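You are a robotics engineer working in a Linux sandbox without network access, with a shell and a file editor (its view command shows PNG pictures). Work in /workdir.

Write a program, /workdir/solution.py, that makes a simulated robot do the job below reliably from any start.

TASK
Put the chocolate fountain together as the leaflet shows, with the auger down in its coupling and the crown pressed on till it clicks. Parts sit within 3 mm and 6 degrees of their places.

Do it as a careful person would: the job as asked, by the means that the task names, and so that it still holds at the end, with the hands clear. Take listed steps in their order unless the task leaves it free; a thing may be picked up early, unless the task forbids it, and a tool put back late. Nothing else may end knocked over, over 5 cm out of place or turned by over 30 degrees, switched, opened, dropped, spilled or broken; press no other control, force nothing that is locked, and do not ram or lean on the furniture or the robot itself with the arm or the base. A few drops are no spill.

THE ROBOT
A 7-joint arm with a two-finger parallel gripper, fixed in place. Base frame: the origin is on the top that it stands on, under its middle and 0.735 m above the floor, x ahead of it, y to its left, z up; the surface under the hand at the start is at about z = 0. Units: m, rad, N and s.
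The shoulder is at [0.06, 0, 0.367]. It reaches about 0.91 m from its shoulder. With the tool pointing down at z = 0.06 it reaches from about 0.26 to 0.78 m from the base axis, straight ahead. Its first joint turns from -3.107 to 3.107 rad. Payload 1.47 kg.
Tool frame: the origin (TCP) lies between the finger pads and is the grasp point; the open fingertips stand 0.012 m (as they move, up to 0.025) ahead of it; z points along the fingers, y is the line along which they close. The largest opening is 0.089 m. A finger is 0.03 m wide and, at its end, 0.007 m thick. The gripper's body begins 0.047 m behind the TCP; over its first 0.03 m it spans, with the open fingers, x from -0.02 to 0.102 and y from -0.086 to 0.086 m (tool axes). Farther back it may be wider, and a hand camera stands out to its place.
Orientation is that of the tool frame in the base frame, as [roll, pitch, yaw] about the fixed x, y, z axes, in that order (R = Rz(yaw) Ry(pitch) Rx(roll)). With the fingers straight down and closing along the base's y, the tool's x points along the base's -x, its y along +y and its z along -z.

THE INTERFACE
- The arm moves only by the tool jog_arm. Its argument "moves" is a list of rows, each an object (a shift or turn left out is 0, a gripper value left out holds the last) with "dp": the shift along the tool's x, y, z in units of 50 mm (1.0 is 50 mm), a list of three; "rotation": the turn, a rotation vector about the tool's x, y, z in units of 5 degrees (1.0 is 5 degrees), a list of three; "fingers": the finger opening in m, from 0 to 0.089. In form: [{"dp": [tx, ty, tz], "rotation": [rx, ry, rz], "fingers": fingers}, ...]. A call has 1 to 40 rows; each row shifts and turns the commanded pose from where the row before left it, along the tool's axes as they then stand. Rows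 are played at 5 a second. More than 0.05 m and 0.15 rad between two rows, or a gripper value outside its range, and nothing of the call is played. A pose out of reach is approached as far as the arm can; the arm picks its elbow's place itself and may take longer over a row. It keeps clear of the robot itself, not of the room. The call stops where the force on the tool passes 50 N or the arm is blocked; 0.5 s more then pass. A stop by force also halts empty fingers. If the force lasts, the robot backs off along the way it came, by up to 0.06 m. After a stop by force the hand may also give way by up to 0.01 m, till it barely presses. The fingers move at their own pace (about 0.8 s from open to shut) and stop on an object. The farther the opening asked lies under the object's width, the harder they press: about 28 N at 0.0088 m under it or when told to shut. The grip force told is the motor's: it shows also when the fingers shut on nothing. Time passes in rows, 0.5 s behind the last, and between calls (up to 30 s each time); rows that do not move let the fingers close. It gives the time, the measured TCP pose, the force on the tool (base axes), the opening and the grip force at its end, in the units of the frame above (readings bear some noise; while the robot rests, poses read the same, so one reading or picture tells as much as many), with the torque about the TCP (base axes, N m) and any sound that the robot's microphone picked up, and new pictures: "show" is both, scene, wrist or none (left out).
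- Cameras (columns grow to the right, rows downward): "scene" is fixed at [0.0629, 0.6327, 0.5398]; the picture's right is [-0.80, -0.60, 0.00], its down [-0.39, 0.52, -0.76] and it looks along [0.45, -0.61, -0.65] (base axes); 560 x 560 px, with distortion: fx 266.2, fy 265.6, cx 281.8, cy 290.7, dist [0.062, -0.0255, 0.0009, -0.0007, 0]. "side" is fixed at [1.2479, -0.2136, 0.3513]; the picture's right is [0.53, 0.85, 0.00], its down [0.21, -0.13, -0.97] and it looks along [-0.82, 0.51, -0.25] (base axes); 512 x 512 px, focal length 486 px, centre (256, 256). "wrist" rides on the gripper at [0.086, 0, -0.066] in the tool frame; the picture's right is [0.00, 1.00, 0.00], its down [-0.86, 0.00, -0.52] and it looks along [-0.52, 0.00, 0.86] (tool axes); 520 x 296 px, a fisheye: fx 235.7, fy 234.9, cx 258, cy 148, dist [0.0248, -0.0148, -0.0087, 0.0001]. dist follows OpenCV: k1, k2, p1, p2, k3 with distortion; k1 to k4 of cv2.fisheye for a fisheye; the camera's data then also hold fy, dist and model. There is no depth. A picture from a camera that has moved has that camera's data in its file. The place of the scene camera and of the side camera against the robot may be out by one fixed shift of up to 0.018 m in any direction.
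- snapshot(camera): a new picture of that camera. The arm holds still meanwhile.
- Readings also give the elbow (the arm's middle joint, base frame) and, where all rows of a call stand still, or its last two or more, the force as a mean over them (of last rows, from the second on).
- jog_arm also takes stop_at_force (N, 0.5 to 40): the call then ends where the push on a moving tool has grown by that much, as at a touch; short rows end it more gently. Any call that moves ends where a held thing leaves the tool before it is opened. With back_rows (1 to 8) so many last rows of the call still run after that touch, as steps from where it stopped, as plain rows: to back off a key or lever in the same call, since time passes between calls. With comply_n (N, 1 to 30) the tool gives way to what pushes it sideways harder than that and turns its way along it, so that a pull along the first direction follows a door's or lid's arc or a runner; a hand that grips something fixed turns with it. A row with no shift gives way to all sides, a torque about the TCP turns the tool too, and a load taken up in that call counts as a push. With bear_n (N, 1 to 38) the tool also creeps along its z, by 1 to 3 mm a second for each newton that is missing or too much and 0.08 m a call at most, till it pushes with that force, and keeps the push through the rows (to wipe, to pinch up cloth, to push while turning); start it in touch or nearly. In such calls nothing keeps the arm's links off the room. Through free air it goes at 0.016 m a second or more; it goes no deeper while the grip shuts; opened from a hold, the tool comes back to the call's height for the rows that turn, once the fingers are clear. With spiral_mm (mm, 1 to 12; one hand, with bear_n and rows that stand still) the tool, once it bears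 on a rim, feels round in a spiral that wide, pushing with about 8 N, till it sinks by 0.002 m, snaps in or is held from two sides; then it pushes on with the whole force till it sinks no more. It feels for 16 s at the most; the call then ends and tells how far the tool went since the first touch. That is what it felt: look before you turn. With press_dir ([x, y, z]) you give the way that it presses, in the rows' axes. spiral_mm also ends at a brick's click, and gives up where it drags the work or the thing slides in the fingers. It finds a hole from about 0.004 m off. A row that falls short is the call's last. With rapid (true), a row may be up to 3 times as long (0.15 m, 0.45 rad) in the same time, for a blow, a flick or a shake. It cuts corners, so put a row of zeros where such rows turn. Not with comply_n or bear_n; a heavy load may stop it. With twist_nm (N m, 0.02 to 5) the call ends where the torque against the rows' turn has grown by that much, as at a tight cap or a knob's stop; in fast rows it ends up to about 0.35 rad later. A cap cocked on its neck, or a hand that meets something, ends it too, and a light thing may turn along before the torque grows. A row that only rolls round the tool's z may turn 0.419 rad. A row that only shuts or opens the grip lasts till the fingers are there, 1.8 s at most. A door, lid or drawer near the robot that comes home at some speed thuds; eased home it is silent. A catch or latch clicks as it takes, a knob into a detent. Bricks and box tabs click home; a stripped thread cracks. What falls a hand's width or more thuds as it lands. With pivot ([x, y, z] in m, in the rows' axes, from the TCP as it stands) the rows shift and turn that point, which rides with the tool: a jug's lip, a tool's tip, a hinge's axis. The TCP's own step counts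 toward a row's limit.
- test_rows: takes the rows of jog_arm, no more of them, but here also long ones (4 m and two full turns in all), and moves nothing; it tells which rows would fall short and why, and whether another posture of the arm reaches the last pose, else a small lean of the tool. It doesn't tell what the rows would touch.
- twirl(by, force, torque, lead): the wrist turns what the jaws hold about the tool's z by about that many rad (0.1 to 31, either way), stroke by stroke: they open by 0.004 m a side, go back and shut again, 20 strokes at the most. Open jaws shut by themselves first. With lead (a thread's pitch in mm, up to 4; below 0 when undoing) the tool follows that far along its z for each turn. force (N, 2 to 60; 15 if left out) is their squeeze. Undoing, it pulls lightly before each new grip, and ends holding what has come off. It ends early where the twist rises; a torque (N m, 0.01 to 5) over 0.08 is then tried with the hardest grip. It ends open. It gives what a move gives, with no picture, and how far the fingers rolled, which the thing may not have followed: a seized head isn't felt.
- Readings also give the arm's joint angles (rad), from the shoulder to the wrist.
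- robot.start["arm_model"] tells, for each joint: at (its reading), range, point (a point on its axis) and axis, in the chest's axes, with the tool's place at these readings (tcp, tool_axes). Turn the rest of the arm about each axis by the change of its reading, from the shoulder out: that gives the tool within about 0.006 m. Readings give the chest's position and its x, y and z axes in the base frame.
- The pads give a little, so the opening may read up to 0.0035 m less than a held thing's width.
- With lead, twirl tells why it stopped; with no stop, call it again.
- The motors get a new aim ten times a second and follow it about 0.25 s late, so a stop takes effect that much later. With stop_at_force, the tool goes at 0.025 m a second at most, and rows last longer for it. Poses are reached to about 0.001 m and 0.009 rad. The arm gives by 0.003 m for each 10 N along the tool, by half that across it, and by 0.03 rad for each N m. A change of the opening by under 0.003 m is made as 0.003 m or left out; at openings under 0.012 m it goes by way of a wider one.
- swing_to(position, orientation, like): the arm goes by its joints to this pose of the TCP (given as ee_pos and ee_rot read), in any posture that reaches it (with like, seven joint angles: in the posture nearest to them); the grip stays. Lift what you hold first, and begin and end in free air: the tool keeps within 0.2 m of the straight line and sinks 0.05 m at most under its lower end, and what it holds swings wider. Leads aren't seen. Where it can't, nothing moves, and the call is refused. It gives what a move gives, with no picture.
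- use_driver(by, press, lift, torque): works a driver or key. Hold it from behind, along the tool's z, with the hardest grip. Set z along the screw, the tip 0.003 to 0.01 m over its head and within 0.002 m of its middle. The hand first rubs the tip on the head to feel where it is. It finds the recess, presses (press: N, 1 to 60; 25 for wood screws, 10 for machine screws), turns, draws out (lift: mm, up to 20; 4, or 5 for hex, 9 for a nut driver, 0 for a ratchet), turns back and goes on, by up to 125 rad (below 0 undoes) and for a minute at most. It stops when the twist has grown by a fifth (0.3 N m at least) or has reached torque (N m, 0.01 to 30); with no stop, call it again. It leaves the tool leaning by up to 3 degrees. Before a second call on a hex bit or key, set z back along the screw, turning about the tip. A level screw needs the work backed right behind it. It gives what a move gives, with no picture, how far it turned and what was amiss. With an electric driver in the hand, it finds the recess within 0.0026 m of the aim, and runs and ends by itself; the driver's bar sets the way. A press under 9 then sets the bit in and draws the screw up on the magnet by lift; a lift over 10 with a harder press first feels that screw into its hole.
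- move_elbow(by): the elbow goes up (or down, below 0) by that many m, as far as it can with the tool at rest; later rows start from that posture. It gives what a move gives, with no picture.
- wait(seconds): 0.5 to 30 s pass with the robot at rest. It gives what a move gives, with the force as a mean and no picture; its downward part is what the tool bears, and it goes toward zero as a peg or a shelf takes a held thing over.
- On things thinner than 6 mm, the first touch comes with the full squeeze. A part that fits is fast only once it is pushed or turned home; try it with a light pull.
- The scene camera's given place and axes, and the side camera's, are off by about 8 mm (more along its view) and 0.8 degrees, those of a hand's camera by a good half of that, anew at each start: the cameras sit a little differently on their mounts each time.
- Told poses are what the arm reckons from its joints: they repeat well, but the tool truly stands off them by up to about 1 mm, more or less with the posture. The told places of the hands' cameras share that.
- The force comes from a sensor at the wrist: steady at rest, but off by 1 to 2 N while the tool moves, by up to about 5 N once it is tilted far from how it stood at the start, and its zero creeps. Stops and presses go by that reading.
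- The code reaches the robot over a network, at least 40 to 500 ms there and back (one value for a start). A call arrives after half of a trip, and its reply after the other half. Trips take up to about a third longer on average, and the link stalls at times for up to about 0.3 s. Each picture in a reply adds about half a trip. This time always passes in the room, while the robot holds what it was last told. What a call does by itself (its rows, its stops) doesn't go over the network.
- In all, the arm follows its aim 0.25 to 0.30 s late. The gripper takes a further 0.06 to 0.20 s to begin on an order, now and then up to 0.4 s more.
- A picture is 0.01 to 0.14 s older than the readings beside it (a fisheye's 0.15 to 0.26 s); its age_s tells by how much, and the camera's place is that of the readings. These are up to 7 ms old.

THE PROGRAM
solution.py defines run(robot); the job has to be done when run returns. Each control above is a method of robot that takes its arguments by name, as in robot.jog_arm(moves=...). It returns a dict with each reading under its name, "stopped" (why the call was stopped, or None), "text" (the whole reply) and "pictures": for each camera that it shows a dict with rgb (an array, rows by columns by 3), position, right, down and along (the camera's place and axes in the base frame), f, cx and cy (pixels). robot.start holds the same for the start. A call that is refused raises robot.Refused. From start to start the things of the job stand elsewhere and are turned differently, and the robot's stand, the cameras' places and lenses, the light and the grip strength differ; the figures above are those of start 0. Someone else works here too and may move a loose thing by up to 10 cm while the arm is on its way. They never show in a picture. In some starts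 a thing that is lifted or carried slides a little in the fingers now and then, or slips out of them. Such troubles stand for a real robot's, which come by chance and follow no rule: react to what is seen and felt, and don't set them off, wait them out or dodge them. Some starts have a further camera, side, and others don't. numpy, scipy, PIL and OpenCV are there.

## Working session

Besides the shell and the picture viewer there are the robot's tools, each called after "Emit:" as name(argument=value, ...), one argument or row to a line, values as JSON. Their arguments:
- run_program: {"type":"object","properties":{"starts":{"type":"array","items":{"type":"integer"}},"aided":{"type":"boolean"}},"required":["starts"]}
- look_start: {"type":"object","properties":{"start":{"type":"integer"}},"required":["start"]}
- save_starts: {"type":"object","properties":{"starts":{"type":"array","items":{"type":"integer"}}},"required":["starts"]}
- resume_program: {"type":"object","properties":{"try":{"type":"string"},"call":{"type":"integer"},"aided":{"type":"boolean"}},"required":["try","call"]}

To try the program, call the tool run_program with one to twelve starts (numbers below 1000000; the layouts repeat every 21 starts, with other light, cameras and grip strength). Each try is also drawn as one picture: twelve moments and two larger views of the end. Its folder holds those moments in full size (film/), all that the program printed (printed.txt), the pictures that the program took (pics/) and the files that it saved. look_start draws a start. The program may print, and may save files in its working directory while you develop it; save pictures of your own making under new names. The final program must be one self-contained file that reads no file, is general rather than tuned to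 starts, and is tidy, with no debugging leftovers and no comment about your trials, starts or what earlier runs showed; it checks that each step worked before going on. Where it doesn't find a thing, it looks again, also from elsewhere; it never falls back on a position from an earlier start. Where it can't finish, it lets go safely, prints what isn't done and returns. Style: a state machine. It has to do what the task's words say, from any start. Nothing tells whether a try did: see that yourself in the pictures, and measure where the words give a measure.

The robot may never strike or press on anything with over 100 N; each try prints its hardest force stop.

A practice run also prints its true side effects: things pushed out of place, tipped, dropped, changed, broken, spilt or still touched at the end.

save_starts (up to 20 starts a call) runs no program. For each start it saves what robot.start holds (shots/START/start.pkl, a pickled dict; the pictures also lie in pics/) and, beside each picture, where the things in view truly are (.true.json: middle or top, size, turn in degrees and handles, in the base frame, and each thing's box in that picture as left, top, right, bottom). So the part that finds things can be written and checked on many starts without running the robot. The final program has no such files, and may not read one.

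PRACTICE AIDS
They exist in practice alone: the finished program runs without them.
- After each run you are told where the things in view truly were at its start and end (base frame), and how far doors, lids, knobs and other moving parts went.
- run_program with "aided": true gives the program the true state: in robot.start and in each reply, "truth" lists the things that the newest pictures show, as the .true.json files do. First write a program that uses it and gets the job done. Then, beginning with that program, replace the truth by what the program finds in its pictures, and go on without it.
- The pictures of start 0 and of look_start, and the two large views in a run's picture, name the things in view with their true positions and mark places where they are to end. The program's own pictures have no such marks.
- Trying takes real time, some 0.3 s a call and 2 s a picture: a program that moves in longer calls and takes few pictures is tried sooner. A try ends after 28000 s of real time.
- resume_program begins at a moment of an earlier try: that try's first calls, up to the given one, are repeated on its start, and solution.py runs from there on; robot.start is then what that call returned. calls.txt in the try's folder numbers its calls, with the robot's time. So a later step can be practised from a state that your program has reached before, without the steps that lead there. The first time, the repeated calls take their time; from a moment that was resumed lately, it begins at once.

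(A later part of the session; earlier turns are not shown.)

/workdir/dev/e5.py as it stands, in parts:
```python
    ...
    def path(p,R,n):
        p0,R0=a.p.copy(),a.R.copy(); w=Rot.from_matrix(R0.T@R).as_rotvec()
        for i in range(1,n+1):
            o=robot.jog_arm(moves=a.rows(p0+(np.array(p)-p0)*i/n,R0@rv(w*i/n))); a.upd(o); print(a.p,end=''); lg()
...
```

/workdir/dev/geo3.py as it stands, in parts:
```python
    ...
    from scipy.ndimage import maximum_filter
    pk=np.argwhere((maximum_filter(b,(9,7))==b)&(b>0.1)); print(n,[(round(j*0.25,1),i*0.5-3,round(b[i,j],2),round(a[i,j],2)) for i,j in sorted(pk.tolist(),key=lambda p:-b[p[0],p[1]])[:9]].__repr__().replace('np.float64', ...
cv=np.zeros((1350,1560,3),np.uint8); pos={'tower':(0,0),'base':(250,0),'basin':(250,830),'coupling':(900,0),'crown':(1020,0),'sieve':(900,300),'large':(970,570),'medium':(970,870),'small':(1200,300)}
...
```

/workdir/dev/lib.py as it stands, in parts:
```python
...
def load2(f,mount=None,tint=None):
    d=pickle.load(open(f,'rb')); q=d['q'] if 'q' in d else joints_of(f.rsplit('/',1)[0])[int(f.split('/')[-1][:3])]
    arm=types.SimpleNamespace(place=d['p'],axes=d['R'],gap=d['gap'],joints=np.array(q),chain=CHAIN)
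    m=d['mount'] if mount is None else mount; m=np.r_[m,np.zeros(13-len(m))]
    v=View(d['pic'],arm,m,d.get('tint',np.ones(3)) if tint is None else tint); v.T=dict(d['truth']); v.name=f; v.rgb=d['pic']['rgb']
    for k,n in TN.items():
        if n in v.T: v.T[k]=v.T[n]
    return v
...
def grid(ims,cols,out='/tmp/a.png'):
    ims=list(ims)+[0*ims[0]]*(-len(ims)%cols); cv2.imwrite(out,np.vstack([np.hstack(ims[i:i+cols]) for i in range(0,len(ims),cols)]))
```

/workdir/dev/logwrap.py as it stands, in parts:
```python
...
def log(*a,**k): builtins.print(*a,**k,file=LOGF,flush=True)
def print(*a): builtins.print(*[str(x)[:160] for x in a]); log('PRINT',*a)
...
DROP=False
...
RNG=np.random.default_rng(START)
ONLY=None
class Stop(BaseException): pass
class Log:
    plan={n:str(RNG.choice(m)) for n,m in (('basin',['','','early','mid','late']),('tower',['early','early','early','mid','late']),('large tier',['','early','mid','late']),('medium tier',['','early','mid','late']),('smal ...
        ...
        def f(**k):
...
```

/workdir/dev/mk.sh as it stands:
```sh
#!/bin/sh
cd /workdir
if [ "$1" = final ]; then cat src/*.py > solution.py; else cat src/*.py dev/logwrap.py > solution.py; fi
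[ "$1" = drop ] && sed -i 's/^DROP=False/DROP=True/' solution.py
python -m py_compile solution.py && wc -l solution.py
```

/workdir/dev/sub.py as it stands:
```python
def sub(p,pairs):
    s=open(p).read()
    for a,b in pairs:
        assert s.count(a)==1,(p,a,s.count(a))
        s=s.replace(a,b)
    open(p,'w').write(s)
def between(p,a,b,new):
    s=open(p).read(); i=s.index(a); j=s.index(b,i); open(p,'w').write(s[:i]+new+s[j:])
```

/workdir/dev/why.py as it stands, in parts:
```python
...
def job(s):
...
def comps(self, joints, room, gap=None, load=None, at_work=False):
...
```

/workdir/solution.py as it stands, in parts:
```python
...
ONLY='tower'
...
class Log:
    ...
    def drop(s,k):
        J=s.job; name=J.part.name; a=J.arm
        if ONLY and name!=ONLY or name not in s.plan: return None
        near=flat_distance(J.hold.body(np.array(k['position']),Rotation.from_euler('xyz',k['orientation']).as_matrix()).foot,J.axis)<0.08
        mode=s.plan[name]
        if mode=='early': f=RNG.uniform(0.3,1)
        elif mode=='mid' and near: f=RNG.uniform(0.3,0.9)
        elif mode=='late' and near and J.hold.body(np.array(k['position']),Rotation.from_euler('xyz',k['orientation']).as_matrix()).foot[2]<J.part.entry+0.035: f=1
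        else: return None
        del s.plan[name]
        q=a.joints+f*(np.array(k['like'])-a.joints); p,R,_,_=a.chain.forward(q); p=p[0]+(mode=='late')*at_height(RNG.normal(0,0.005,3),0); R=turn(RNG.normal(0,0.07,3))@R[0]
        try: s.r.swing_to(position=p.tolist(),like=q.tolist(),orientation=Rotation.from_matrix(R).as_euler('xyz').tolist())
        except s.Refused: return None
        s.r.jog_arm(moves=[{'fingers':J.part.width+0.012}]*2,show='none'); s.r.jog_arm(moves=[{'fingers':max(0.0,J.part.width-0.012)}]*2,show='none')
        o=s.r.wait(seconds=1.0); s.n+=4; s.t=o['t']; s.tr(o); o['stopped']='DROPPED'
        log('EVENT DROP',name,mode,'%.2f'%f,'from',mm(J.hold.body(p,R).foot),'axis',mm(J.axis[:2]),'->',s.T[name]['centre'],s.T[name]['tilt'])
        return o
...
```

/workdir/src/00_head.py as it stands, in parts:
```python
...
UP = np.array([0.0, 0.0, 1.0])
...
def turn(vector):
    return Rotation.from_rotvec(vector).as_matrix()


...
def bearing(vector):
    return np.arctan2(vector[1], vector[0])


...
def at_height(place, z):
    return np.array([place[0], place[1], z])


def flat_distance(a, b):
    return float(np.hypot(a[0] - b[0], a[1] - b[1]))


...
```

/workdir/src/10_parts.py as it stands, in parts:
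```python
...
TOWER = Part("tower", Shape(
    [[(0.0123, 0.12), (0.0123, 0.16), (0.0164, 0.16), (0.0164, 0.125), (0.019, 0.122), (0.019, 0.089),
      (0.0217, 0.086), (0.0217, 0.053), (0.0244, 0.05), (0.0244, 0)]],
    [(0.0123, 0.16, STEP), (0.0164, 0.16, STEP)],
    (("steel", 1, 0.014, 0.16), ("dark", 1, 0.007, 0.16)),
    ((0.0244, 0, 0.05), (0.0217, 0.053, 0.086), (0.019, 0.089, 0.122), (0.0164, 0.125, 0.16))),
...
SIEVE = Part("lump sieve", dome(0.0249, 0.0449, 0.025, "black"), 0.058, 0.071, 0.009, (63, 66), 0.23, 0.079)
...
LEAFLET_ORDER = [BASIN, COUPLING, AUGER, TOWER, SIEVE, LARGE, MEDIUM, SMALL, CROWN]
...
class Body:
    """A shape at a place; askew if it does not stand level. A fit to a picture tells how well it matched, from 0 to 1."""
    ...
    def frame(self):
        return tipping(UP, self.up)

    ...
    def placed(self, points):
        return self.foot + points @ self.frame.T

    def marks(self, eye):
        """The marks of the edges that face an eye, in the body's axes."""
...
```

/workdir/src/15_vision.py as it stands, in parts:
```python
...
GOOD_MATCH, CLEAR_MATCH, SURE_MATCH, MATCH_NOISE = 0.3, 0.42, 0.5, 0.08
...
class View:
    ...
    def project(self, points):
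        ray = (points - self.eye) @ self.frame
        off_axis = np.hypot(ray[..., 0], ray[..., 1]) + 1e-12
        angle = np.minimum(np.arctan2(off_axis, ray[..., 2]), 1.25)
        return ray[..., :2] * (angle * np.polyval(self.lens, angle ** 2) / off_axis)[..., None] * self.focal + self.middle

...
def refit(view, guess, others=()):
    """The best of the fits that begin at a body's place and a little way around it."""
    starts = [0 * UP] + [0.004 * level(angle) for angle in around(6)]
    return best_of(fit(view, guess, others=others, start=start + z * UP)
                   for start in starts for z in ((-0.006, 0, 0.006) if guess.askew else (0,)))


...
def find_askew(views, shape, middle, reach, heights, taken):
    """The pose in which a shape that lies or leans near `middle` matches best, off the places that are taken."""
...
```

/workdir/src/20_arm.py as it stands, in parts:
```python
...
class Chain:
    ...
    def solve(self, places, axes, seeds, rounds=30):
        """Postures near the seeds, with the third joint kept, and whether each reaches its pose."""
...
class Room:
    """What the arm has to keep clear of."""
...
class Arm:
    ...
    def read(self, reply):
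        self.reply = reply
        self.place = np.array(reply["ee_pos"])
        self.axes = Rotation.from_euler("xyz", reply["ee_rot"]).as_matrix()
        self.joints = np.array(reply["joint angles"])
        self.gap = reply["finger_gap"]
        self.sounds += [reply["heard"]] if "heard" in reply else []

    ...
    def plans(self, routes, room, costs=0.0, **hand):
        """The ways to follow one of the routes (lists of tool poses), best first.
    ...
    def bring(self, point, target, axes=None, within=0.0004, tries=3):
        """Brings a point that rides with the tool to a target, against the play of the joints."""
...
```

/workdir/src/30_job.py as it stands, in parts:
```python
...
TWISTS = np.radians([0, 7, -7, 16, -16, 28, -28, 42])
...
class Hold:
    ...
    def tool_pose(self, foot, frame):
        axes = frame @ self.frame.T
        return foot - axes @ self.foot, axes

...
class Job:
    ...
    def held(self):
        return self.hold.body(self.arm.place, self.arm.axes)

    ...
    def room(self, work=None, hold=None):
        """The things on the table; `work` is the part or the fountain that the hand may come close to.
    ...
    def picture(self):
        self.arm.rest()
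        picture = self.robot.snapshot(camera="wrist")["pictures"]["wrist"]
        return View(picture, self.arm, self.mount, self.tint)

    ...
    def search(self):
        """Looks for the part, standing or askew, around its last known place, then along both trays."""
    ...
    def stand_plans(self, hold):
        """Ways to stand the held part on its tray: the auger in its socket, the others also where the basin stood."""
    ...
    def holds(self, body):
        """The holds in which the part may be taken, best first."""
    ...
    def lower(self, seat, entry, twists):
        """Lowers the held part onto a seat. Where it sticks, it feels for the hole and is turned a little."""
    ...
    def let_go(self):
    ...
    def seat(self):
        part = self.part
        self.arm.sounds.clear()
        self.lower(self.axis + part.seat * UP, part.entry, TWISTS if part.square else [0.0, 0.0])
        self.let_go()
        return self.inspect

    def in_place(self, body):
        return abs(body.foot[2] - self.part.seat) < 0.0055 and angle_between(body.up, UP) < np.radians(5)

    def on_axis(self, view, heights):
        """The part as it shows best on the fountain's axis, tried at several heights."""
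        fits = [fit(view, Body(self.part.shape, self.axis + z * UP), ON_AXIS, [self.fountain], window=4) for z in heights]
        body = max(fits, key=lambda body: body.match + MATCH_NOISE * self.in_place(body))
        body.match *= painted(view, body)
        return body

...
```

View /tmp/a.png

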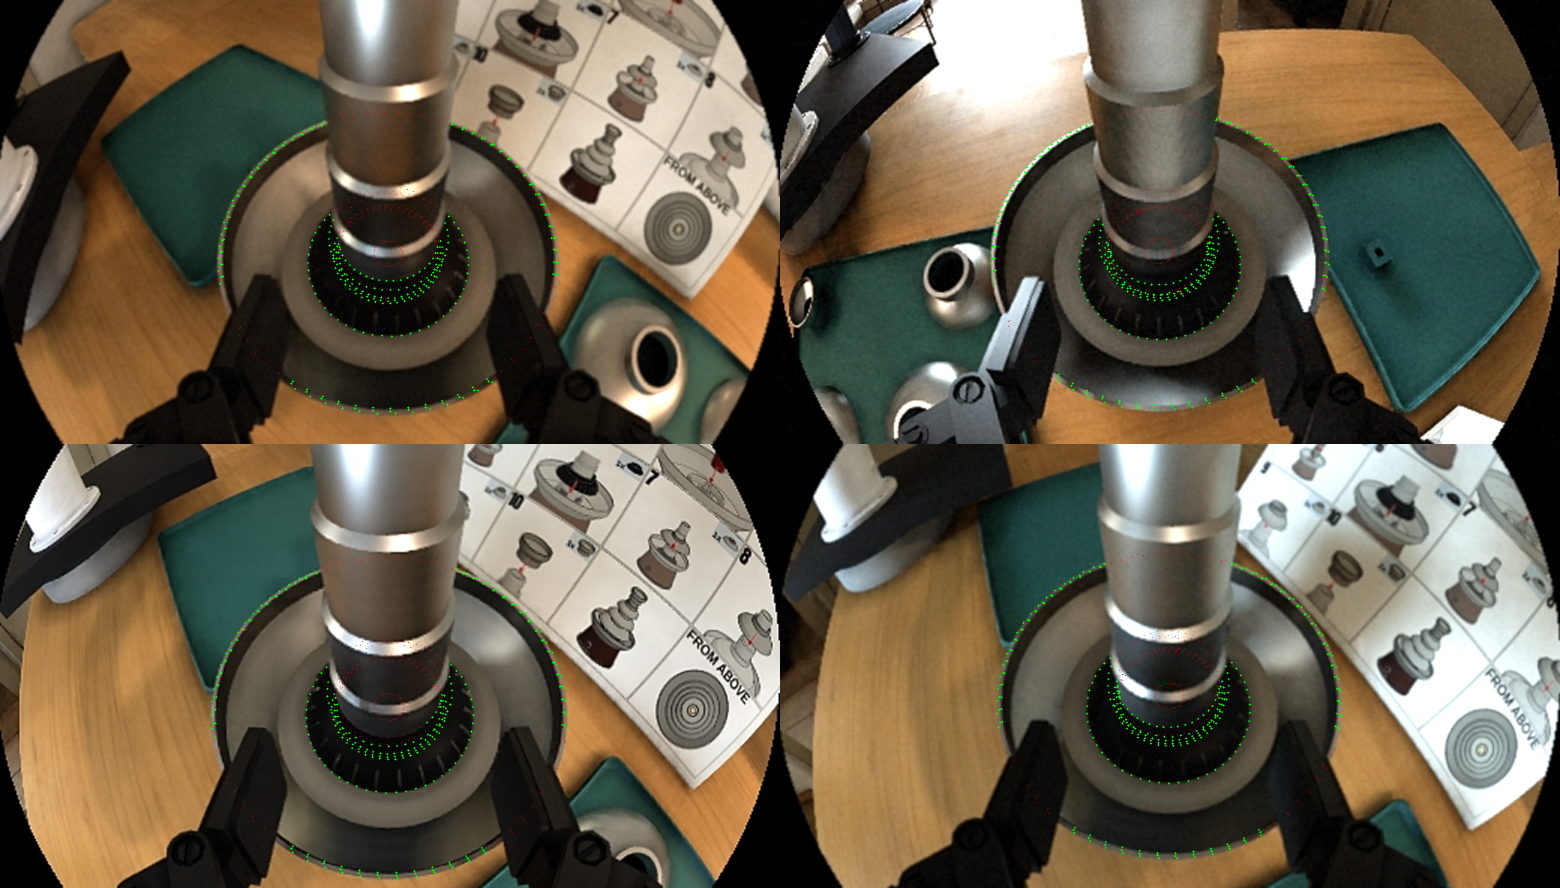

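```bash
cd /workdir && python - <<'E'
import sys; sys.path.insert(0,'dev')
from sub import *
sub('src/30_job.py',[('''        self.lower(self.axis + part.seat * UP, part.entry, TWISTS if part.square else [0.0, 0.0])
        self.let_go()
        return self.inspect
''','''        self.lower(self.axis + part.seat * UP, part.entry, TWISTS if part.square else [0.0, 0.0])
        if part is SIEVE:
            self.centre()
        self.let_go()
        return self.inspect

    def centre(self):
        """Shifts a held part that has much play on its seat onto the fountain's axis."""
        arm, part = self.arm, self.part
        seen = refit(self.picture(), Body(part.shape, at_height(self.held.foot, part.seat)), [self.fountain])
        if seen.match > GOOD_MATCH and 0.0006 < flat_distance(seen.foot, self.axis) < 0.004:
            arm.bring(arm.axes.T @ (seen.foot - arm.place), at_height(self.axis, part.seat), within=0.0006, tries=2)
''')])
E
ls runs/021_start60/*.pkl | tail -32 | head -14; ls runs/021_start58/*search* | head; cat dev/z4.py; sed -n 226,232p runs/021_start60/log.txt
```

```text
runs/021_start60/074_grasp_coupling.pkl
runs/021_start60/079_grasp_coupling.pkl
runs/021_start60/082_lift_coupling.pkl
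runs/021_start60/089_carry_coupling.pkl
runs/021_start60/098_inspect_coupling.pkl
runs/021_start60/103_grasp_auger.pkl
runs/021_start60/108_grasp_auger.pkl
runs/021_start60/112_grasp_auger.pkl
runs/021_start60/116_grasp_auger.pkl
runs/021_start60/119_lift_auger.pkl
runs/021_start60/124_carry_auger.pkl
runs/021_start60/134_inspect_auger.pkl
runs/021_start60/139_grasp_tower.pkl
runs/021_start60/143_grasp_tower.pkl
runs/021_start58/168_search_tower.pkl
runs/021_start58/171_search_tower.pkl
runs/021_start58/174_search_tower.pkl
runs/021_start58/179_search_tower.pkl
runs/021_start58/185_search_tower.pkl
runs/021_start58/188_search_tower.pkl
runs/021_start58/192_search_tower.pkl
runs/021_start58/196_search_tower.pkl
runs/021_start58/202_search_tower.pkl
runs/021_start58/205_search_tower.pkl
exec(open('/workdir/dev/lib.py').read())
def dm(v,b,scale=2):
    im=cv2.resize(v.rgb[:,:,::-1].copy(),None,fx=scale,fy=scale,interpolation=cv2.INTER_CUBIC)
    for p in v.project(b.placed(b.marks(v.eye)[:,:3])): cv2.circle(im,tuple(np.round((p+.5)*scale-.5).astype(int).tolist()),1,(0,255,0),-1)
    return im
r,a,b,k=sys.argv[1:5]
vs=[load2(glob.glob(f'/workdir/runs/{r}/{n}_*.pkl')[0]) for n in (a,b)]
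t=vs[1].T[k]; c=np.array(t['centre']); sh=SH[k]; print(t,[v.eye for v in vs])
cs=list(askew_candidates(vs,sh,tfoot(vs[0],'base'),0.09,(0.07,0.25)) if len(sys.argv)>5 else askew_candidates(vs,sh,at_height(c,0)+[0.05,-0.04,0],0.2,(0,0.018)))
cs=sorted(cs,key=lambda b:-b.match)[:20]
bs=sorted([(settle(vs,b),b) for b in cs],key=lambda x:-x[0].match)
for b,b0 in bs[:8]: print('   ',(b.centre-c)*1000,'tilt %.1f hd %.0f'%(np.degrees(b.tilt),np.degrees(bearing(b.up))),'m %.2f'%b.match,'coarse %.2f'%b0.match,(b0.centre-c)*1000,'%.0f'%np.degrees(b0.tilt),'low %.0f'%(b.lowest*1000))
grid([cv2.resize(dm(v,bs[0][0]),None,fx=.7,fy=.7) for v in vs],2)
  #187 snap
  ERR search tower axis [0.6, 0.5] seen [0.4, 0.4, 1.1] tilt 93/94 m 0.59 True
STATE grasp tower t 342.8 # 187 cpu 60
  #188 jog_a  t350.2 p[0.5851, -0.0787, 0.1145] F[1.0, -0.5, 0.8] g0.05  
  ERR grasp tower axis [0.6, 0.5] seen [0.4, 0.4, 1.1] tilt 93/94 m 0.59 True
PRINT grasp, tower: the arm has no posture for it
STATE back_off tower t 350.2 # 188 cpu 63
```

```bash
cd /workdir && cat > dev/a2.py <<'E'
exec(open('/workdir/dev/why.py').read().split("if __name__")[0])
def desc(h): return 'w%.0f lean %.0f roll %d'%(h.part.width*1000,np.degrees(np.arccos(-h.frame[2,2])),h.frame[0,2]<0)
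def dm(v,b,scale=2):
    im=cv2.resize(v.rgb[:,:,::-1].copy(),None,fx=scale,fy=scale,interpolation=cv2.INTER_CUBIC)
    for p in v.project(b.placed(b.marks(v.eye)[:,:3])): cv2.circle(im,tuple(np.round((p+.5)*scale-.5).astype(int).tolist()),1,(0,255,0),-1)
    return im
ims=[]
for r,a,b in ((60,None,187),(58,None,None)):
    d=f'runs/021_start{r}'; n=int(re.search(r"STATE grasp tower t \S+ # (\d+)",open(d+'/log.txt').read().split('EVENT DROP')[1])[1])
    fs=[f for f in sorted(glob.glob(d+'/*.pkl')) if int(f.split('/')[-1][:3])<=n][-2:]
    vs=[load2(f) for f in fs]; c=np.array(vs[1].T['tower']['centre'])
    body=find_askew(vs,TOWER.shape,c,0.03,(0,0.04),[]); pickle.dump((body.foot,body.up),open(f'/tmp/tw{r}.p','wb')); ims+=[cv2.resize(dm(v,body),None,fx=.7,fy=.7) for v in vs]
    J=job(r%21); J.fitted=3; J.homes={n:(b.foot,0.0) for n,b in J.loose.items()}
    for p in LEAFLET_ORDER[:3]: del J.loose[p.name]
    J.loose['tower']=body; J.arm.gap=0.05; print(r,body.foot*1000,body.top*1000,J.axis,J.leaflet,J.homes['tower'],J.homes['basin'])
    for h in J.holds(body):
        place,axes=h.tool_pose(body.foot,body.frame@turn(bearing(body.up)*UP))
        pl2=J.arm.plans([[(place-0.07*axes[:,2],axes),(place,axes)]],Room([],[]),0.0,gap=0.05,at_work=True)
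        if not pl2: print('  ',desc(h),'no ik',len(J.stand_plans(h))); continue
        q=pl2[0].joints; q2=J.arm.chain.solve(place[None],axes[None],q[None])[0][0]
        print('  ',desc(h),comps(J.arm,q,J.room(),0.05,None,True),comps(J.arm,q2,J.room(),0.05,None,True),len(J.stand_plans(h)))
grid(ims,2)
E
OMP_NUM_THREADS=1 python dev/a2.py 2>&1 | sed 's/np.float64//g' | cut -c1-250
```

```text
60 [553.34  40.19  27.97] [ 527.41 -117.43   18.8 ] [ 0.49 -0.21  0.  ] (array([ 0.49, -0.39,  0.  ]), array([ 0., -1.,  0.])) (array([ 0.68, -0.31,  0.  ]), 0.0) (array([ 0.83, -0.24,  0.  ]), 0.0)
   w33 lean 62 roll 0 ((-0.0404767231089393), 'hand', 8) ((-0.04322212931338752), 'hand', 6) 46
   w33 lean 62 roll 1 ((-0.040476723108939315), 'hand', 2) ((-0.04322212931338733), 'hand', 0) 42
   w38 lean 62 roll 0 ((-0.02305545653182976), 'hand', 15) ((-0.041936537193949915), 'hand', 13) 35
   w38 lean 62 roll 1 ((-0.023055456531829492), 'hand', 15) ((-0.030553477477052515), 'link', 1) 34
   w43 lean 62 roll 0 ((-0.02015208105131245), 'hand', 13) ((-0.026973175067063426), 'hand', 13) 30
   w43 lean 62 roll 1 ((0.0014457718866255007), 'link', 0) ((-0.014654071706552432), 'hand', 10) 31
   w33 lean 75 roll 0 ((-0.014468021386888904), 'hand', 35) ((-0.029183515809767517), 'hand', 13) 36
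   w33 lean 75 roll 1 ((-0.014468021386888779), 'hand', 18) ((-0.024693795045749676), 'hand', 0) 37
   w38 lean 75 roll 0 ((-0.008560220922839291), 'hand', 13) ((-0.028295553794288435), 'hand', 13) 28
   w38 lean 75 roll 1 ((0.020340305813341078), 'hand', 10) ((-0.023807301572826234), 'hand', 9) 29
   w43 lean 75 roll 0 ((0.011629237960742188), 'hand', 13) ((-0.0271640304961343), 'hand', 13) 16
   w43 lean 75 roll 1 ((0.04067256734520045), 'hand', 9) ((0.008027778621225445), 'hand', 10) 0
   w33 lean 90 roll 0 ((-0.007920575412023022), 'hand', 13) ((-0.02860492703090587), 'hand', 13) 21
   w33 lean 90 roll 1 ((0.007688969710456632), 'hand', 18) ((-0.0110387886142988), 'hand', 9) 23
   w38 lean 90 roll 0 ((0.020087269466768344), 'hand', 13) ((-0.029553174439287032), 'hand', 13) 16
   w38 lean 90 roll 1 ((0.04370813158982325), 'hand', 18) ((6.04546444300455e-06), 'hand', 9) 0
   w43 lean 90 roll 0 ((0.039280810217252445), 'hand', 13) ((-0.01382695722076991), 'hand', 13) 11
   w43 lean 90 roll 1 ((0.07051327054053878), 'hand', 9) ((0.03563065724720064), 'hand', 9) 0
58 [564.62  19.85  27.94] [467.11 146.25  17.16] [ 0.51 -0.14  0.  ] (array([ 0.63, -0.02,  0.  ]), array([0.71, 0.71, 0.  ])) (array([0.44, 0.07, 0.  ]), 0.0) (array([0.29, 0.13, 0.  ]), 0.0)
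   w33 lean 62 roll 0 ((-0.00473007580331237), 'hand', 37) ((-0.0272755998069232), 'hand', 37) 79
   w33 lean 62 roll 1 ((-0.004730075803312488), 'hand', 26) ((-0.02727559980692297), 'hand', 26) 95
   w38 lean 62 roll 0 ((-0.0006310301822151382), 'hand', 37) ((-0.02317655418582531), 'hand', 37) 53
   w38 lean 62 roll 1 ((-0.000631030182215284), 'hand', 26) ((-0.02317655418582589), 'hand', 26) 84
   w43 lean 62 roll 0 ((0.0033822638952140643), 'hand', 37) ((-0.01916326010839617), 'hand', 37) 38
   w43 lean 62 roll 1 ((0.0033822638952144737), 'hand', 26) ((-0.01916326010839592), 'hand', 26) 70
   w33 lean 75 roll 0 ((0.002851585510534693), 'hand', 37) ((-0.024379685732014232), 'hand', 37) 47
   w33 lean 75 roll 1 ((0.002851585510534554), 'hand', 26) ((-0.024379685732014184), 'hand', 26) 79
   w38 lean 75 roll 0 ((0.006824034434620858), 'hand', 37) ((-0.020407236807927984), 'hand', 37) 34
   w38 lean 75 roll 1 ((0.006824034434621302), 'hand', 26) ((-0.0204072368079282), 'hand', 26) 65
   w43 lean 75 roll 0 ((0.0106966945578335), 'hand', 37) ((-0.01653457668471541), 'hand', 37) 17
   w43 lean 75 roll 1 ((0.010696694557833451), 'hand', 26) ((-0.01653457668471542), 'hand', 26) 0
   w33 lean 90 roll 0 ((0.007026926230609493), 'hand', 33) ((-0.023864667023774374), 'hand', 33) 20
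   w33 lean 90 roll 1 ((0.007026926230609652), 'hand', 16) ((-0.023864667023774332), 'hand', 16) 42
   w38 lean 90 roll 0 ((0.010877314140783918), 'hand', 33) ((-0.020014279113600167), 'hand', 33) 11
   w38 lean 90 roll 1 ((0.010877314140783696), 'hand', 16) ((-0.020014279113600045), 'hand', 16) 0
   w43 lean 90 roll 0 ((0.014616056793698224), 'hand', 33) ((-0.016275536460685698), 'hand', 33) 6
   w43 lean 90 roll 1 ((0.014616056793697981), 'hand', 16) ((-0.01627553646068581), 'hand', 16) 0
```

View /tmp/a.png

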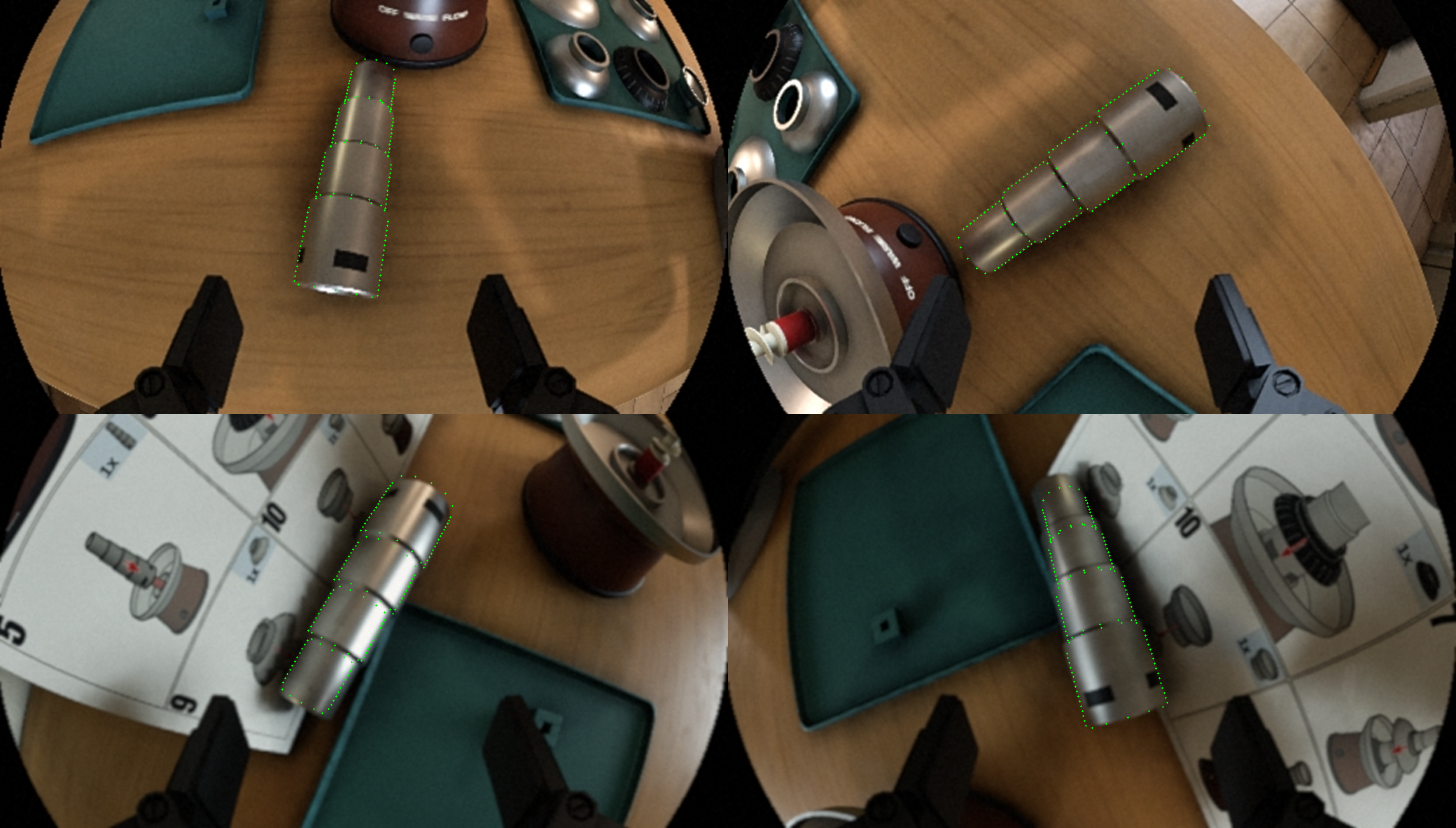

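```bash
cd /workdir && dev/mk.sh drop && python - <<'E'
s=open('solution.py').read()
s=s.replace("ONLY=None\n","ONLY=None\nSKIP=('basin','tower')\n").replace("if ONLY and name!=ONLY or name not in s.plan","if name in SKIP or ONLY and name!=ONLY or name not in s.plan")
open('solution.py','w').write(s)
E
grep -n "SKIP" solution.py
```

```text
1777 solution.py
1699:SKIP=('basin','tower')
1719:        if name in SKIP or ONLY and name!=ONLY or name not in s.plan: return None
```

Emit:
run_program(
  starts=[62,63,64,65,66,67],
  aided=true,
)

```text
start 62: the program ran to its end; ended at 659 s after 468 calls; force stops 0; side effects: none; picture: runs/022_start62/film.png
truly, at the start (base frame, m): chocolate fountain base middle [0.46, 0.26, 0.05], turned 0.0 degrees; fountain basin middle [0.138, 0.307, 0.023], turned 0.0 degrees; drive coupling middle [0.252, 0.224, 0.017], turned 117.0 degrees; auger middle [0.29, 0.282, 0.071], turned 0.0 degrees; fountain tower middle [0.29, 0.362, 0.084], turned 0.0 degrees; lump sieve middle [0.736, 0.219, 0.017], turned 0.0 degrees; large tier middle [0.655, 0.337, 0.019], turned 0.0 degrees; medium tier middle [0.805, 0.347, 0.019], turned 0.0 degrees; small tier middle [0.63, 0.212, 0.019], turned 0.0 degrees; fountain crown middle [0.838, 0.217, 0.019], turned 0.0 degrees; chocolate fountain leaflet middle [0.411, 0.531, 0.133], turned -1.0 degrees; basin tray middle [0.19, 0.287, 0.008], turned 0.0 degrees
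truly, at the end (base frame, m): chocolate fountain base middle [0.46, 0.26, 0.05], turned 0.0 degrees; fountain basin middle [0.46, 0.26, 0.094], turned -60.0 degrees; drive coupling middle [0.46, 0.26, 0.1], turned 92.0 degrees; auger middle [0.46, 0.26, 0.168], turned 2.0 degrees; fountain tower middle [0.461, 0.26, 0.159], turned -14.0 degrees; lump sieve middle [0.461, 0.261, 0.092], turned 78.0 degrees; large tier middle [0.46, 0.26, 0.128], turned 9.0 degrees; medium tier middle [0.461, 0.261, 0.163], turned 47.0 degrees; small tier middle [0.323, 0.368, 0.03], turned 115.0 degrees; fountain crown middle [0.838, 0.217, 0.019], turned 0.0 degrees; chocolate fountain leaflet middle [0.411, 0.531, 0.133], turned -1.0 degrees; basin tray middle [0.19, 0.287, 0.008], turned 0.0 degrees; kitchen tap lever middle [0.428, 0.775, 0.247], turned to -0.0 degrees (shut 0.0, open 40.0); tier tray middle [0.73, 0.287, 0.006], turned 0.0 degrees
truly, parts that move: kitchen tap lever turns from 0 (shut) to 40 (open) degrees: -0 at the start, -0 to -0 on the way, -0 at the end; kitchen tap spout turns from 0 (shut) to 60 (open) degrees: 0 at the start, 0 to 0 on the way, 0 at the end
lift, tower: it has turned in the fingers
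carry, large tier: a swing was stopped: DROPPED
carry, medium tier: a swing was stopped: DROPPED
carry, small tier: a swing was stopped: DROPPED
grasp, small tier: the arm has no posture for it
grasp, small tier: the arm has no posture for it
grasp, small tier: the arm has no posture for it
STOP fitted 7

start 63: the program ran to its end; ended at 910 s after 569 calls; force stops 0; side effects: none; picture: runs/022_start63/film.png
truly, at the start (base frame, m): chocolate fountain base middle [0.46, 0.26, 0.05], turned 0.0 degrees; fountain basin middle [0.138, 0.307, 0.023], turned 0.0 degrees; drive coupling middle [0.296, 0.179, 0.017], turned -6.0 degrees; auger middle [0.29, 0.282, 0.071], turned 0.0 degrees; fountain tower middle [0.29, 0.362, 0.084], turned 0.0 degrees; lump sieve middle [0.736, 0.219, 0.017], turned 0.0 degrees; large tier middle [0.655, 0.337, 0.019], turned 0.0 degrees; medium tier middle [0.805, 0.347, 0.019], turned 0.0 degrees; small tier middle [0.63, 0.212, 0.019], turned 0.0 degrees; fountain crown middle [0.838, 0.217, 0.019], turned 0.0 degrees; chocolate fountain leaflet middle [0.46, 0.542, 0.133], turned -4.0 degrees; basin tray middle [0.19, 0.287, 0.008], turned 0.0 degrees; kitchen tap lever middle [0.428, 0.775, 0.247], turned to -0.0 degrees (shut 0.0, open 40.0)
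truly, at the end (base frame, m): chocolate fountain base middle [0.46, 0.26, 0.05], turned 0.0 degrees; fountain basin middle [0.46, 0.26, 0.094], turned -60.0 degrees; drive coupling middle [0.46, 0.26, 0.1], turned 0.0 degrees; auger middle [0.46, 0.26, 0.168], turned -1.0 degrees; fountain tower middle [0.459, 0.26, 0.159], turned -34.0 degrees; lump sieve middle [0.459, 0.26, 0.092], turned 76.0 degrees; large tier middle [0.459, 0.26, 0.128], turned 18.0 degrees; medium tier middle [0.459, 0.26, 0.164], turned 46.0 degrees; small tier middle [0.459, 0.26, 0.2], turned -56.0 degrees; fountain crown middle [0.82, 0.34, 0.019], turned -61.0 degrees; tier tray middle [0.73, 0.287, 0.006], turned 0.0 degrees; chocolate fountain leaflet middle [0.46, 0.542, 0.133], turned -4.0 degrees; plug middle [0.87, 0.746, 0.191], turned 180.0 degrees
truly, parts that move: kitchen tap lever turns from 0 (shut) to 40 (open) degrees: -0 at the start, -0 to -0 on the way, -0 at the end; kitchen tap spout turns from 0 (shut) to 60 (open) degrees: 0 at the start, 0 to 0 on the way, 0 at the end
carry, large tier: a swing was stopped: DROPPED
carry, medium tier: a swing was stopped: the held thing left the tool; the commanded pose is now the measured one
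carry, medium tier: a swing was stopped: DROPPED
carry, small tier: a swing was stopped: DROPPED
carry, small tier: a swing was stopped: the held thing left the tool; the commanded pose is now the measured one
carry, crown: a swing was stopped: DROPPED
grasp, crown: it is not in the fingers
grasp, crown: it is not in the fingers
grasp, crown: it is not in the fingers
STOP fitted 8

start 64: the program ran to its end; ended at 527 s after 425 calls; force stops 0; side effects: none; picture: runs/022_start64/film.png
truly, at the start (base frame, m): chocolate fountain base middle [0.26, -0.41, 0.05], turned -90.0 degrees; fountain basin middle [0.301, -0.069, 0.023], turned -90.0 degrees; drive coupling middle [0.175, -0.16, 0.017], turned -90.0 degrees; auger middle [0.276, -0.221, 0.071], turned -90.0 degrees; fountain tower middle [0.356, -0.221, 0.084], turned -90.0 degrees; lump sieve middle [0.217, -0.686, 0.017], turned -90.0 degrees; large tier middle [0.334, -0.604, 0.019], turned -90.0 degrees; medium tier middle [0.345, -0.754, 0.019], turned -90.0 degrees; small tier middle [0.209, -0.58, 0.019], turned -90.0 degrees; fountain crown middle [0.216, -0.788, 0.019], turned -90.0 degrees; basin tray middle [0.281, -0.121, 0.008], turned -90.0 degrees; kitchen tap lever middle [0.775, -0.377, 0.247], turned to -0.0 degrees (shut 0.0, open 40.0); chocolate fountain leaflet middle [0.536, -0.452, 0.133], turned -89.0 degrees
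truly, at the end (base frame, m): chocolate fountain base middle [0.26, -0.41, 0.05], turned -90.0 degrees; fountain basin middle [0.261, -0.41, 0.094], turned -120.0 degrees; drive coupling middle [0.26, -0.41, 0.1], turned 180.0 degrees; auger middle [0.26, -0.41, 0.168], turned -90.0 degrees; fountain tower middle [0.26, -0.41, 0.159], turned -141.0 degrees; lump sieve middle [0.26, -0.41, 0.092], turned -44.0 degrees; large tier middle [0.26, -0.41, 0.127], turned -111.0 degrees; medium tier middle [0.26, -0.41, 0.164], turned -101.0 degrees; small tier middle [0.26, -0.41, 0.2], turned -89.0 degrees; fountain crown middle [0.339, -0.733, 0.019], turned -180.0 degrees; tier tray middle [0.285, -0.679, 0.006], turned -90.0 degrees; chocolate fountain leaflet middle [0.536, -0.452, 0.133], turned -89.0 degrees; plug middle [0.746, -0.82, 0.191], turned 90.0 degrees
truly, parts that move: kitchen tap lever turns from 0 (shut) to 40 (open) degrees: -0 at the start, -0 to -0 on the way, -0 at the end; kitchen tap spout turns from 0 (shut) to 60 (open) degrees: 0 at the start, 0 to 0 on the way, 0 at the end
carry, large tier: a swing was stopped: DROPPED
carry, medium tier: a swing was stopped: DROPPED
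lift, medium tier: it is not in the fingers
carry, crown: a swing was stopped: DROPPED
grasp, crown: it is not in the fingers
grasp, crown: it is not in the fingers
grasp, crown: it is not in the fingers
STOP fitted 8

start 65: the program ran to its end; ended at 823 s after 468 calls; force stops 0; side effects: none; picture: runs/022_start65/film.png
truly, at the start (base frame, m): chocolate fountain base middle [0.41, 0.26, 0.05], turned 0.0 degrees; fountain basin middle [0.088, 0.307, 0.023], turned 0.0 degrees; drive coupling middle [0.239, 0.192, 0.017], turned -72.0 degrees; auger middle [0.24, 0.282, 0.071], turned 0.0 degrees; fountain tower middle [0.24, 0.362, 0.084], turned 0.0 degrees; lump sieve middle [0.677, 0.214, 0.017], turned 0.0 degrees; large tier middle [0.596, 0.332, 0.019], turned 0.0 degrees; medium tier middle [0.746, 0.342, 0.019], turned 0.0 degrees; small tier middle [0.571, 0.207, 0.019], turned 0.0 degrees; fountain crown middle [0.779, 0.212, 0.019], turned 0.0 degrees; tier tray middle [0.671, 0.282, 0.006], turned 0.0 degrees
truly, at the end (base frame, m): chocolate fountain base middle [0.41, 0.26, 0.05], turned 0.0 degrees; fountain basin middle [0.41, 0.259, 0.094], turned -90.0 degrees; drive coupling middle [0.41, 0.26, 0.1], turned -88.0 degrees; auger middle [0.41, 0.26, 0.168], turned 5.0 degrees; fountain tower middle [0.41, 0.26, 0.159], turned -34.0 degrees; lump sieve middle [0.411, 0.259, 0.092], turned 60.0 degrees; large tier middle [0.41, 0.26, 0.128], turned 9.0 degrees; medium tier middle [0.74, 0.469, 0.015], turned -25.0 degrees; small tier middle [0.571, 0.207, 0.019], turned 0.0 degrees; fountain crown middle [0.779, 0.212, 0.019], turned 0.0 degrees; tier tray middle [0.671, 0.282, 0.006], turned 0.0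 degrees; chocolate fountain leaflet middle [0.438, 0.539, 0.133], turned -3.0 degrees; basin tray middle [0.14, 0.287, 0.008], turned 0.0 degrees
truly, parts that move: kitchen tap lever turns from 0 (shut) to 40 (open) degrees: -0 at the start, -0 to -0 on the way, -0 at the end; kitchen tap spout turns from 0 (shut) to 60 (open) degrees: 0 at the start, 0 to 0 on the way, 0 at the end
carry, large tier: a swing was stopped: DROPPED
carry, medium tier: a swing was stopped: DROPPED
search, medium tier: it is not to be seen
grasp, medium tier: the arm has no posture for it
search, medium tier: it is not to be seen
STOP fitted 6

start 66: the program ran to its end; ended at 571 s after 360 calls; force stops 0; side effects: none; picture: runs/022_start66/film.png
truly, at the start (base frame, m): chocolate fountain base middle [0.438, -0.071, 0.05], turned -45.0 degrees; fountain basin middle [0.244, 0.19, 0.023], turned -45.0 degrees; drive coupling middle [0.245, 0.013, 0.017], turned 14.0 degrees; auger middle [0.334, 0.065, 0.071], turned -45.0 degrees; fountain tower middle [0.39, 0.122, 0.084], turned -45.0 degrees; lump sieve middle [0.605, -0.295, 0.017], turned -45.0 degrees; large tier middle [0.631, -0.154, 0.019], turned -45.0 degrees; medium tier middle [0.744, -0.253, 0.019], turned -45.0 degrees; small tier middle [0.525, -0.225, 0.019], turned -45.0 degrees; fountain crown middle [0.675, -0.368, 0.019], turned -45.0 degrees; chocolate fountain leaflet middle [0.647, 0.105, 0.133], turned -46.0 degrees; basin tray middle [0.267, 0.139, 0.008], turned -45.0 degrees; kitchen tap lever middle [0.779, 0.316, 0.247], turned to -0.0 degrees (shut 0.0, open 40.0)
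truly, at the end (base frame, m): chocolate fountain base middle [0.438, -0.071, 0.05], turned -45.0 degrees; fountain basin middle [0.438, -0.07, 0.094], turned -135.0 degrees; drive coupling middle [0.438, -0.071, 0.1], turned -45.0 degrees; auger middle [0.438, -0.07, 0.168], turned -42.0 degrees; fountain tower middle [0.438, -0.07, 0.159], turned -71.0 degrees; lump sieve middle [0.438, -0.071, 0.092], turned 0.0 degrees; large tier middle [0.632, -0.156, 0.019], turned 164.0 degrees; medium tier middle [0.744, -0.253, 0.019], turned -45.0 degrees; small tier middle [0.525, -0.225, 0.019], turned -45.0 degrees; fountain crown middle [0.675, -0.368, 0.019], turned -45.0 degrees; tier tray middle [0.648, -0.243, 0.006], turned -45.0 degrees; chocolate fountain leaflet middle [0.647, 0.105, 0.133], turned -46.0 degrees; plug middle [1.072, -0.017, 0.191], turned 135.0 degrees
truly, parts that move: kitchen tap lever turns from 0 (shut) to 40 (open) degrees: -0 at the start, -0 to -0 on the way, -0 at the end; kitchen tap spout turns from 0 (shut) to 60 (open) degrees: 0 at the start, 0 to 0 on the way, 0 at the end
carry, large tier: a swing was stopped: DROPPED
grasp, large tier: it has moved
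grasp, large tier: it is not where it was
grasp, large tier: it has moved
STOP fitted 5

start 67: the program ran to its end; ended at 531 s after 392 calls; force stops 0; side effects: none; picture: runs/022_start67/film.png
truly, at the start (base frame, m): chocolate fountain base middle [0.46, 0.26, 0.05], turned 0.0 degrees; fountain basin middle [0.138, 0.307, 0.023], turned 0.0 degrees; drive coupling middle [0.285, 0.196, 0.017], turned -95.0 degrees; auger middle [0.29, 0.282, 0.071], turned 0.0 degrees; fountain tower middle [0.29, 0.362, 0.084], turned 0.0 degrees; lump sieve middle [0.736, 0.219, 0.017], turned 0.0 degrees; large tier middle [0.655, 0.337, 0.019], turned 0.0 degrees; medium tier middle [0.805, 0.347, 0.019], turned 0.0 degrees; small tier middle [0.63, 0.212, 0.019], turned 0.0 degrees; fountain crown middle [0.838, 0.217, 0.019], turned 0.0 degrees; basin tray middle [0.19, 0.287, 0.008], turned 0.0 degrees; chocolate fountain leaflet middle [0.449, 0.543, 0.133], turned -5.0 degrees
truly, at the end (base frame, m): chocolate fountain base middle [0.46, 0.26, 0.05], turned 0.0 degrees; fountain basin middle [0.461, 0.26, 0.094], turned -57.0 degrees; drive coupling middle [0.46, 0.26, 0.1], turned -91.0 degrees; auger middle [0.46, 0.26, 0.168], turned -2.0 degrees; fountain tower middle [0.462, 0.259, 0.159], turned 2.0 degrees; lump sieve middle [0.463, 0.259, 0.092], turned 62.0 degrees; large tier middle [0.462, 0.259, 0.128], turned 11.0 degrees; medium tier middle [0.462, 0.26, 0.163], turned 30.0 degrees; small tier middle [0.657, 0.264, 0.019], turned 137.0 degrees; fountain crown middle [0.838, 0.217, 0.019], turned 0.0 degrees; tier tray middle [0.73, 0.287, 0.006], turned 0.0 degrees
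truly, parts that move: kitchen tap lever turns from 0 (shut) to 40 (open) degrees: -0 at the start, -0 to -0 on the way, -0 at the end; kitchen tap spout turns from 0 (shut) to 60 (open) degrees: 0 at the start, 0 to 0 on the way, 0 at the end
grasp, drive coupling: it has moved
lift, large tier: a move was stopped: stopped in row 3: the held thing left the tool; the commanded pose is now the measured one
carry, large tier: a swing was stopped: DROPPED
carry, small tier: a swing was stopped: DROPPED
grasp, small tier: the arm has no posture for it
grasp, small tier: it is not in the fingers
grasp, small tier: the arm has no posture for it
STOP fitted 7
```

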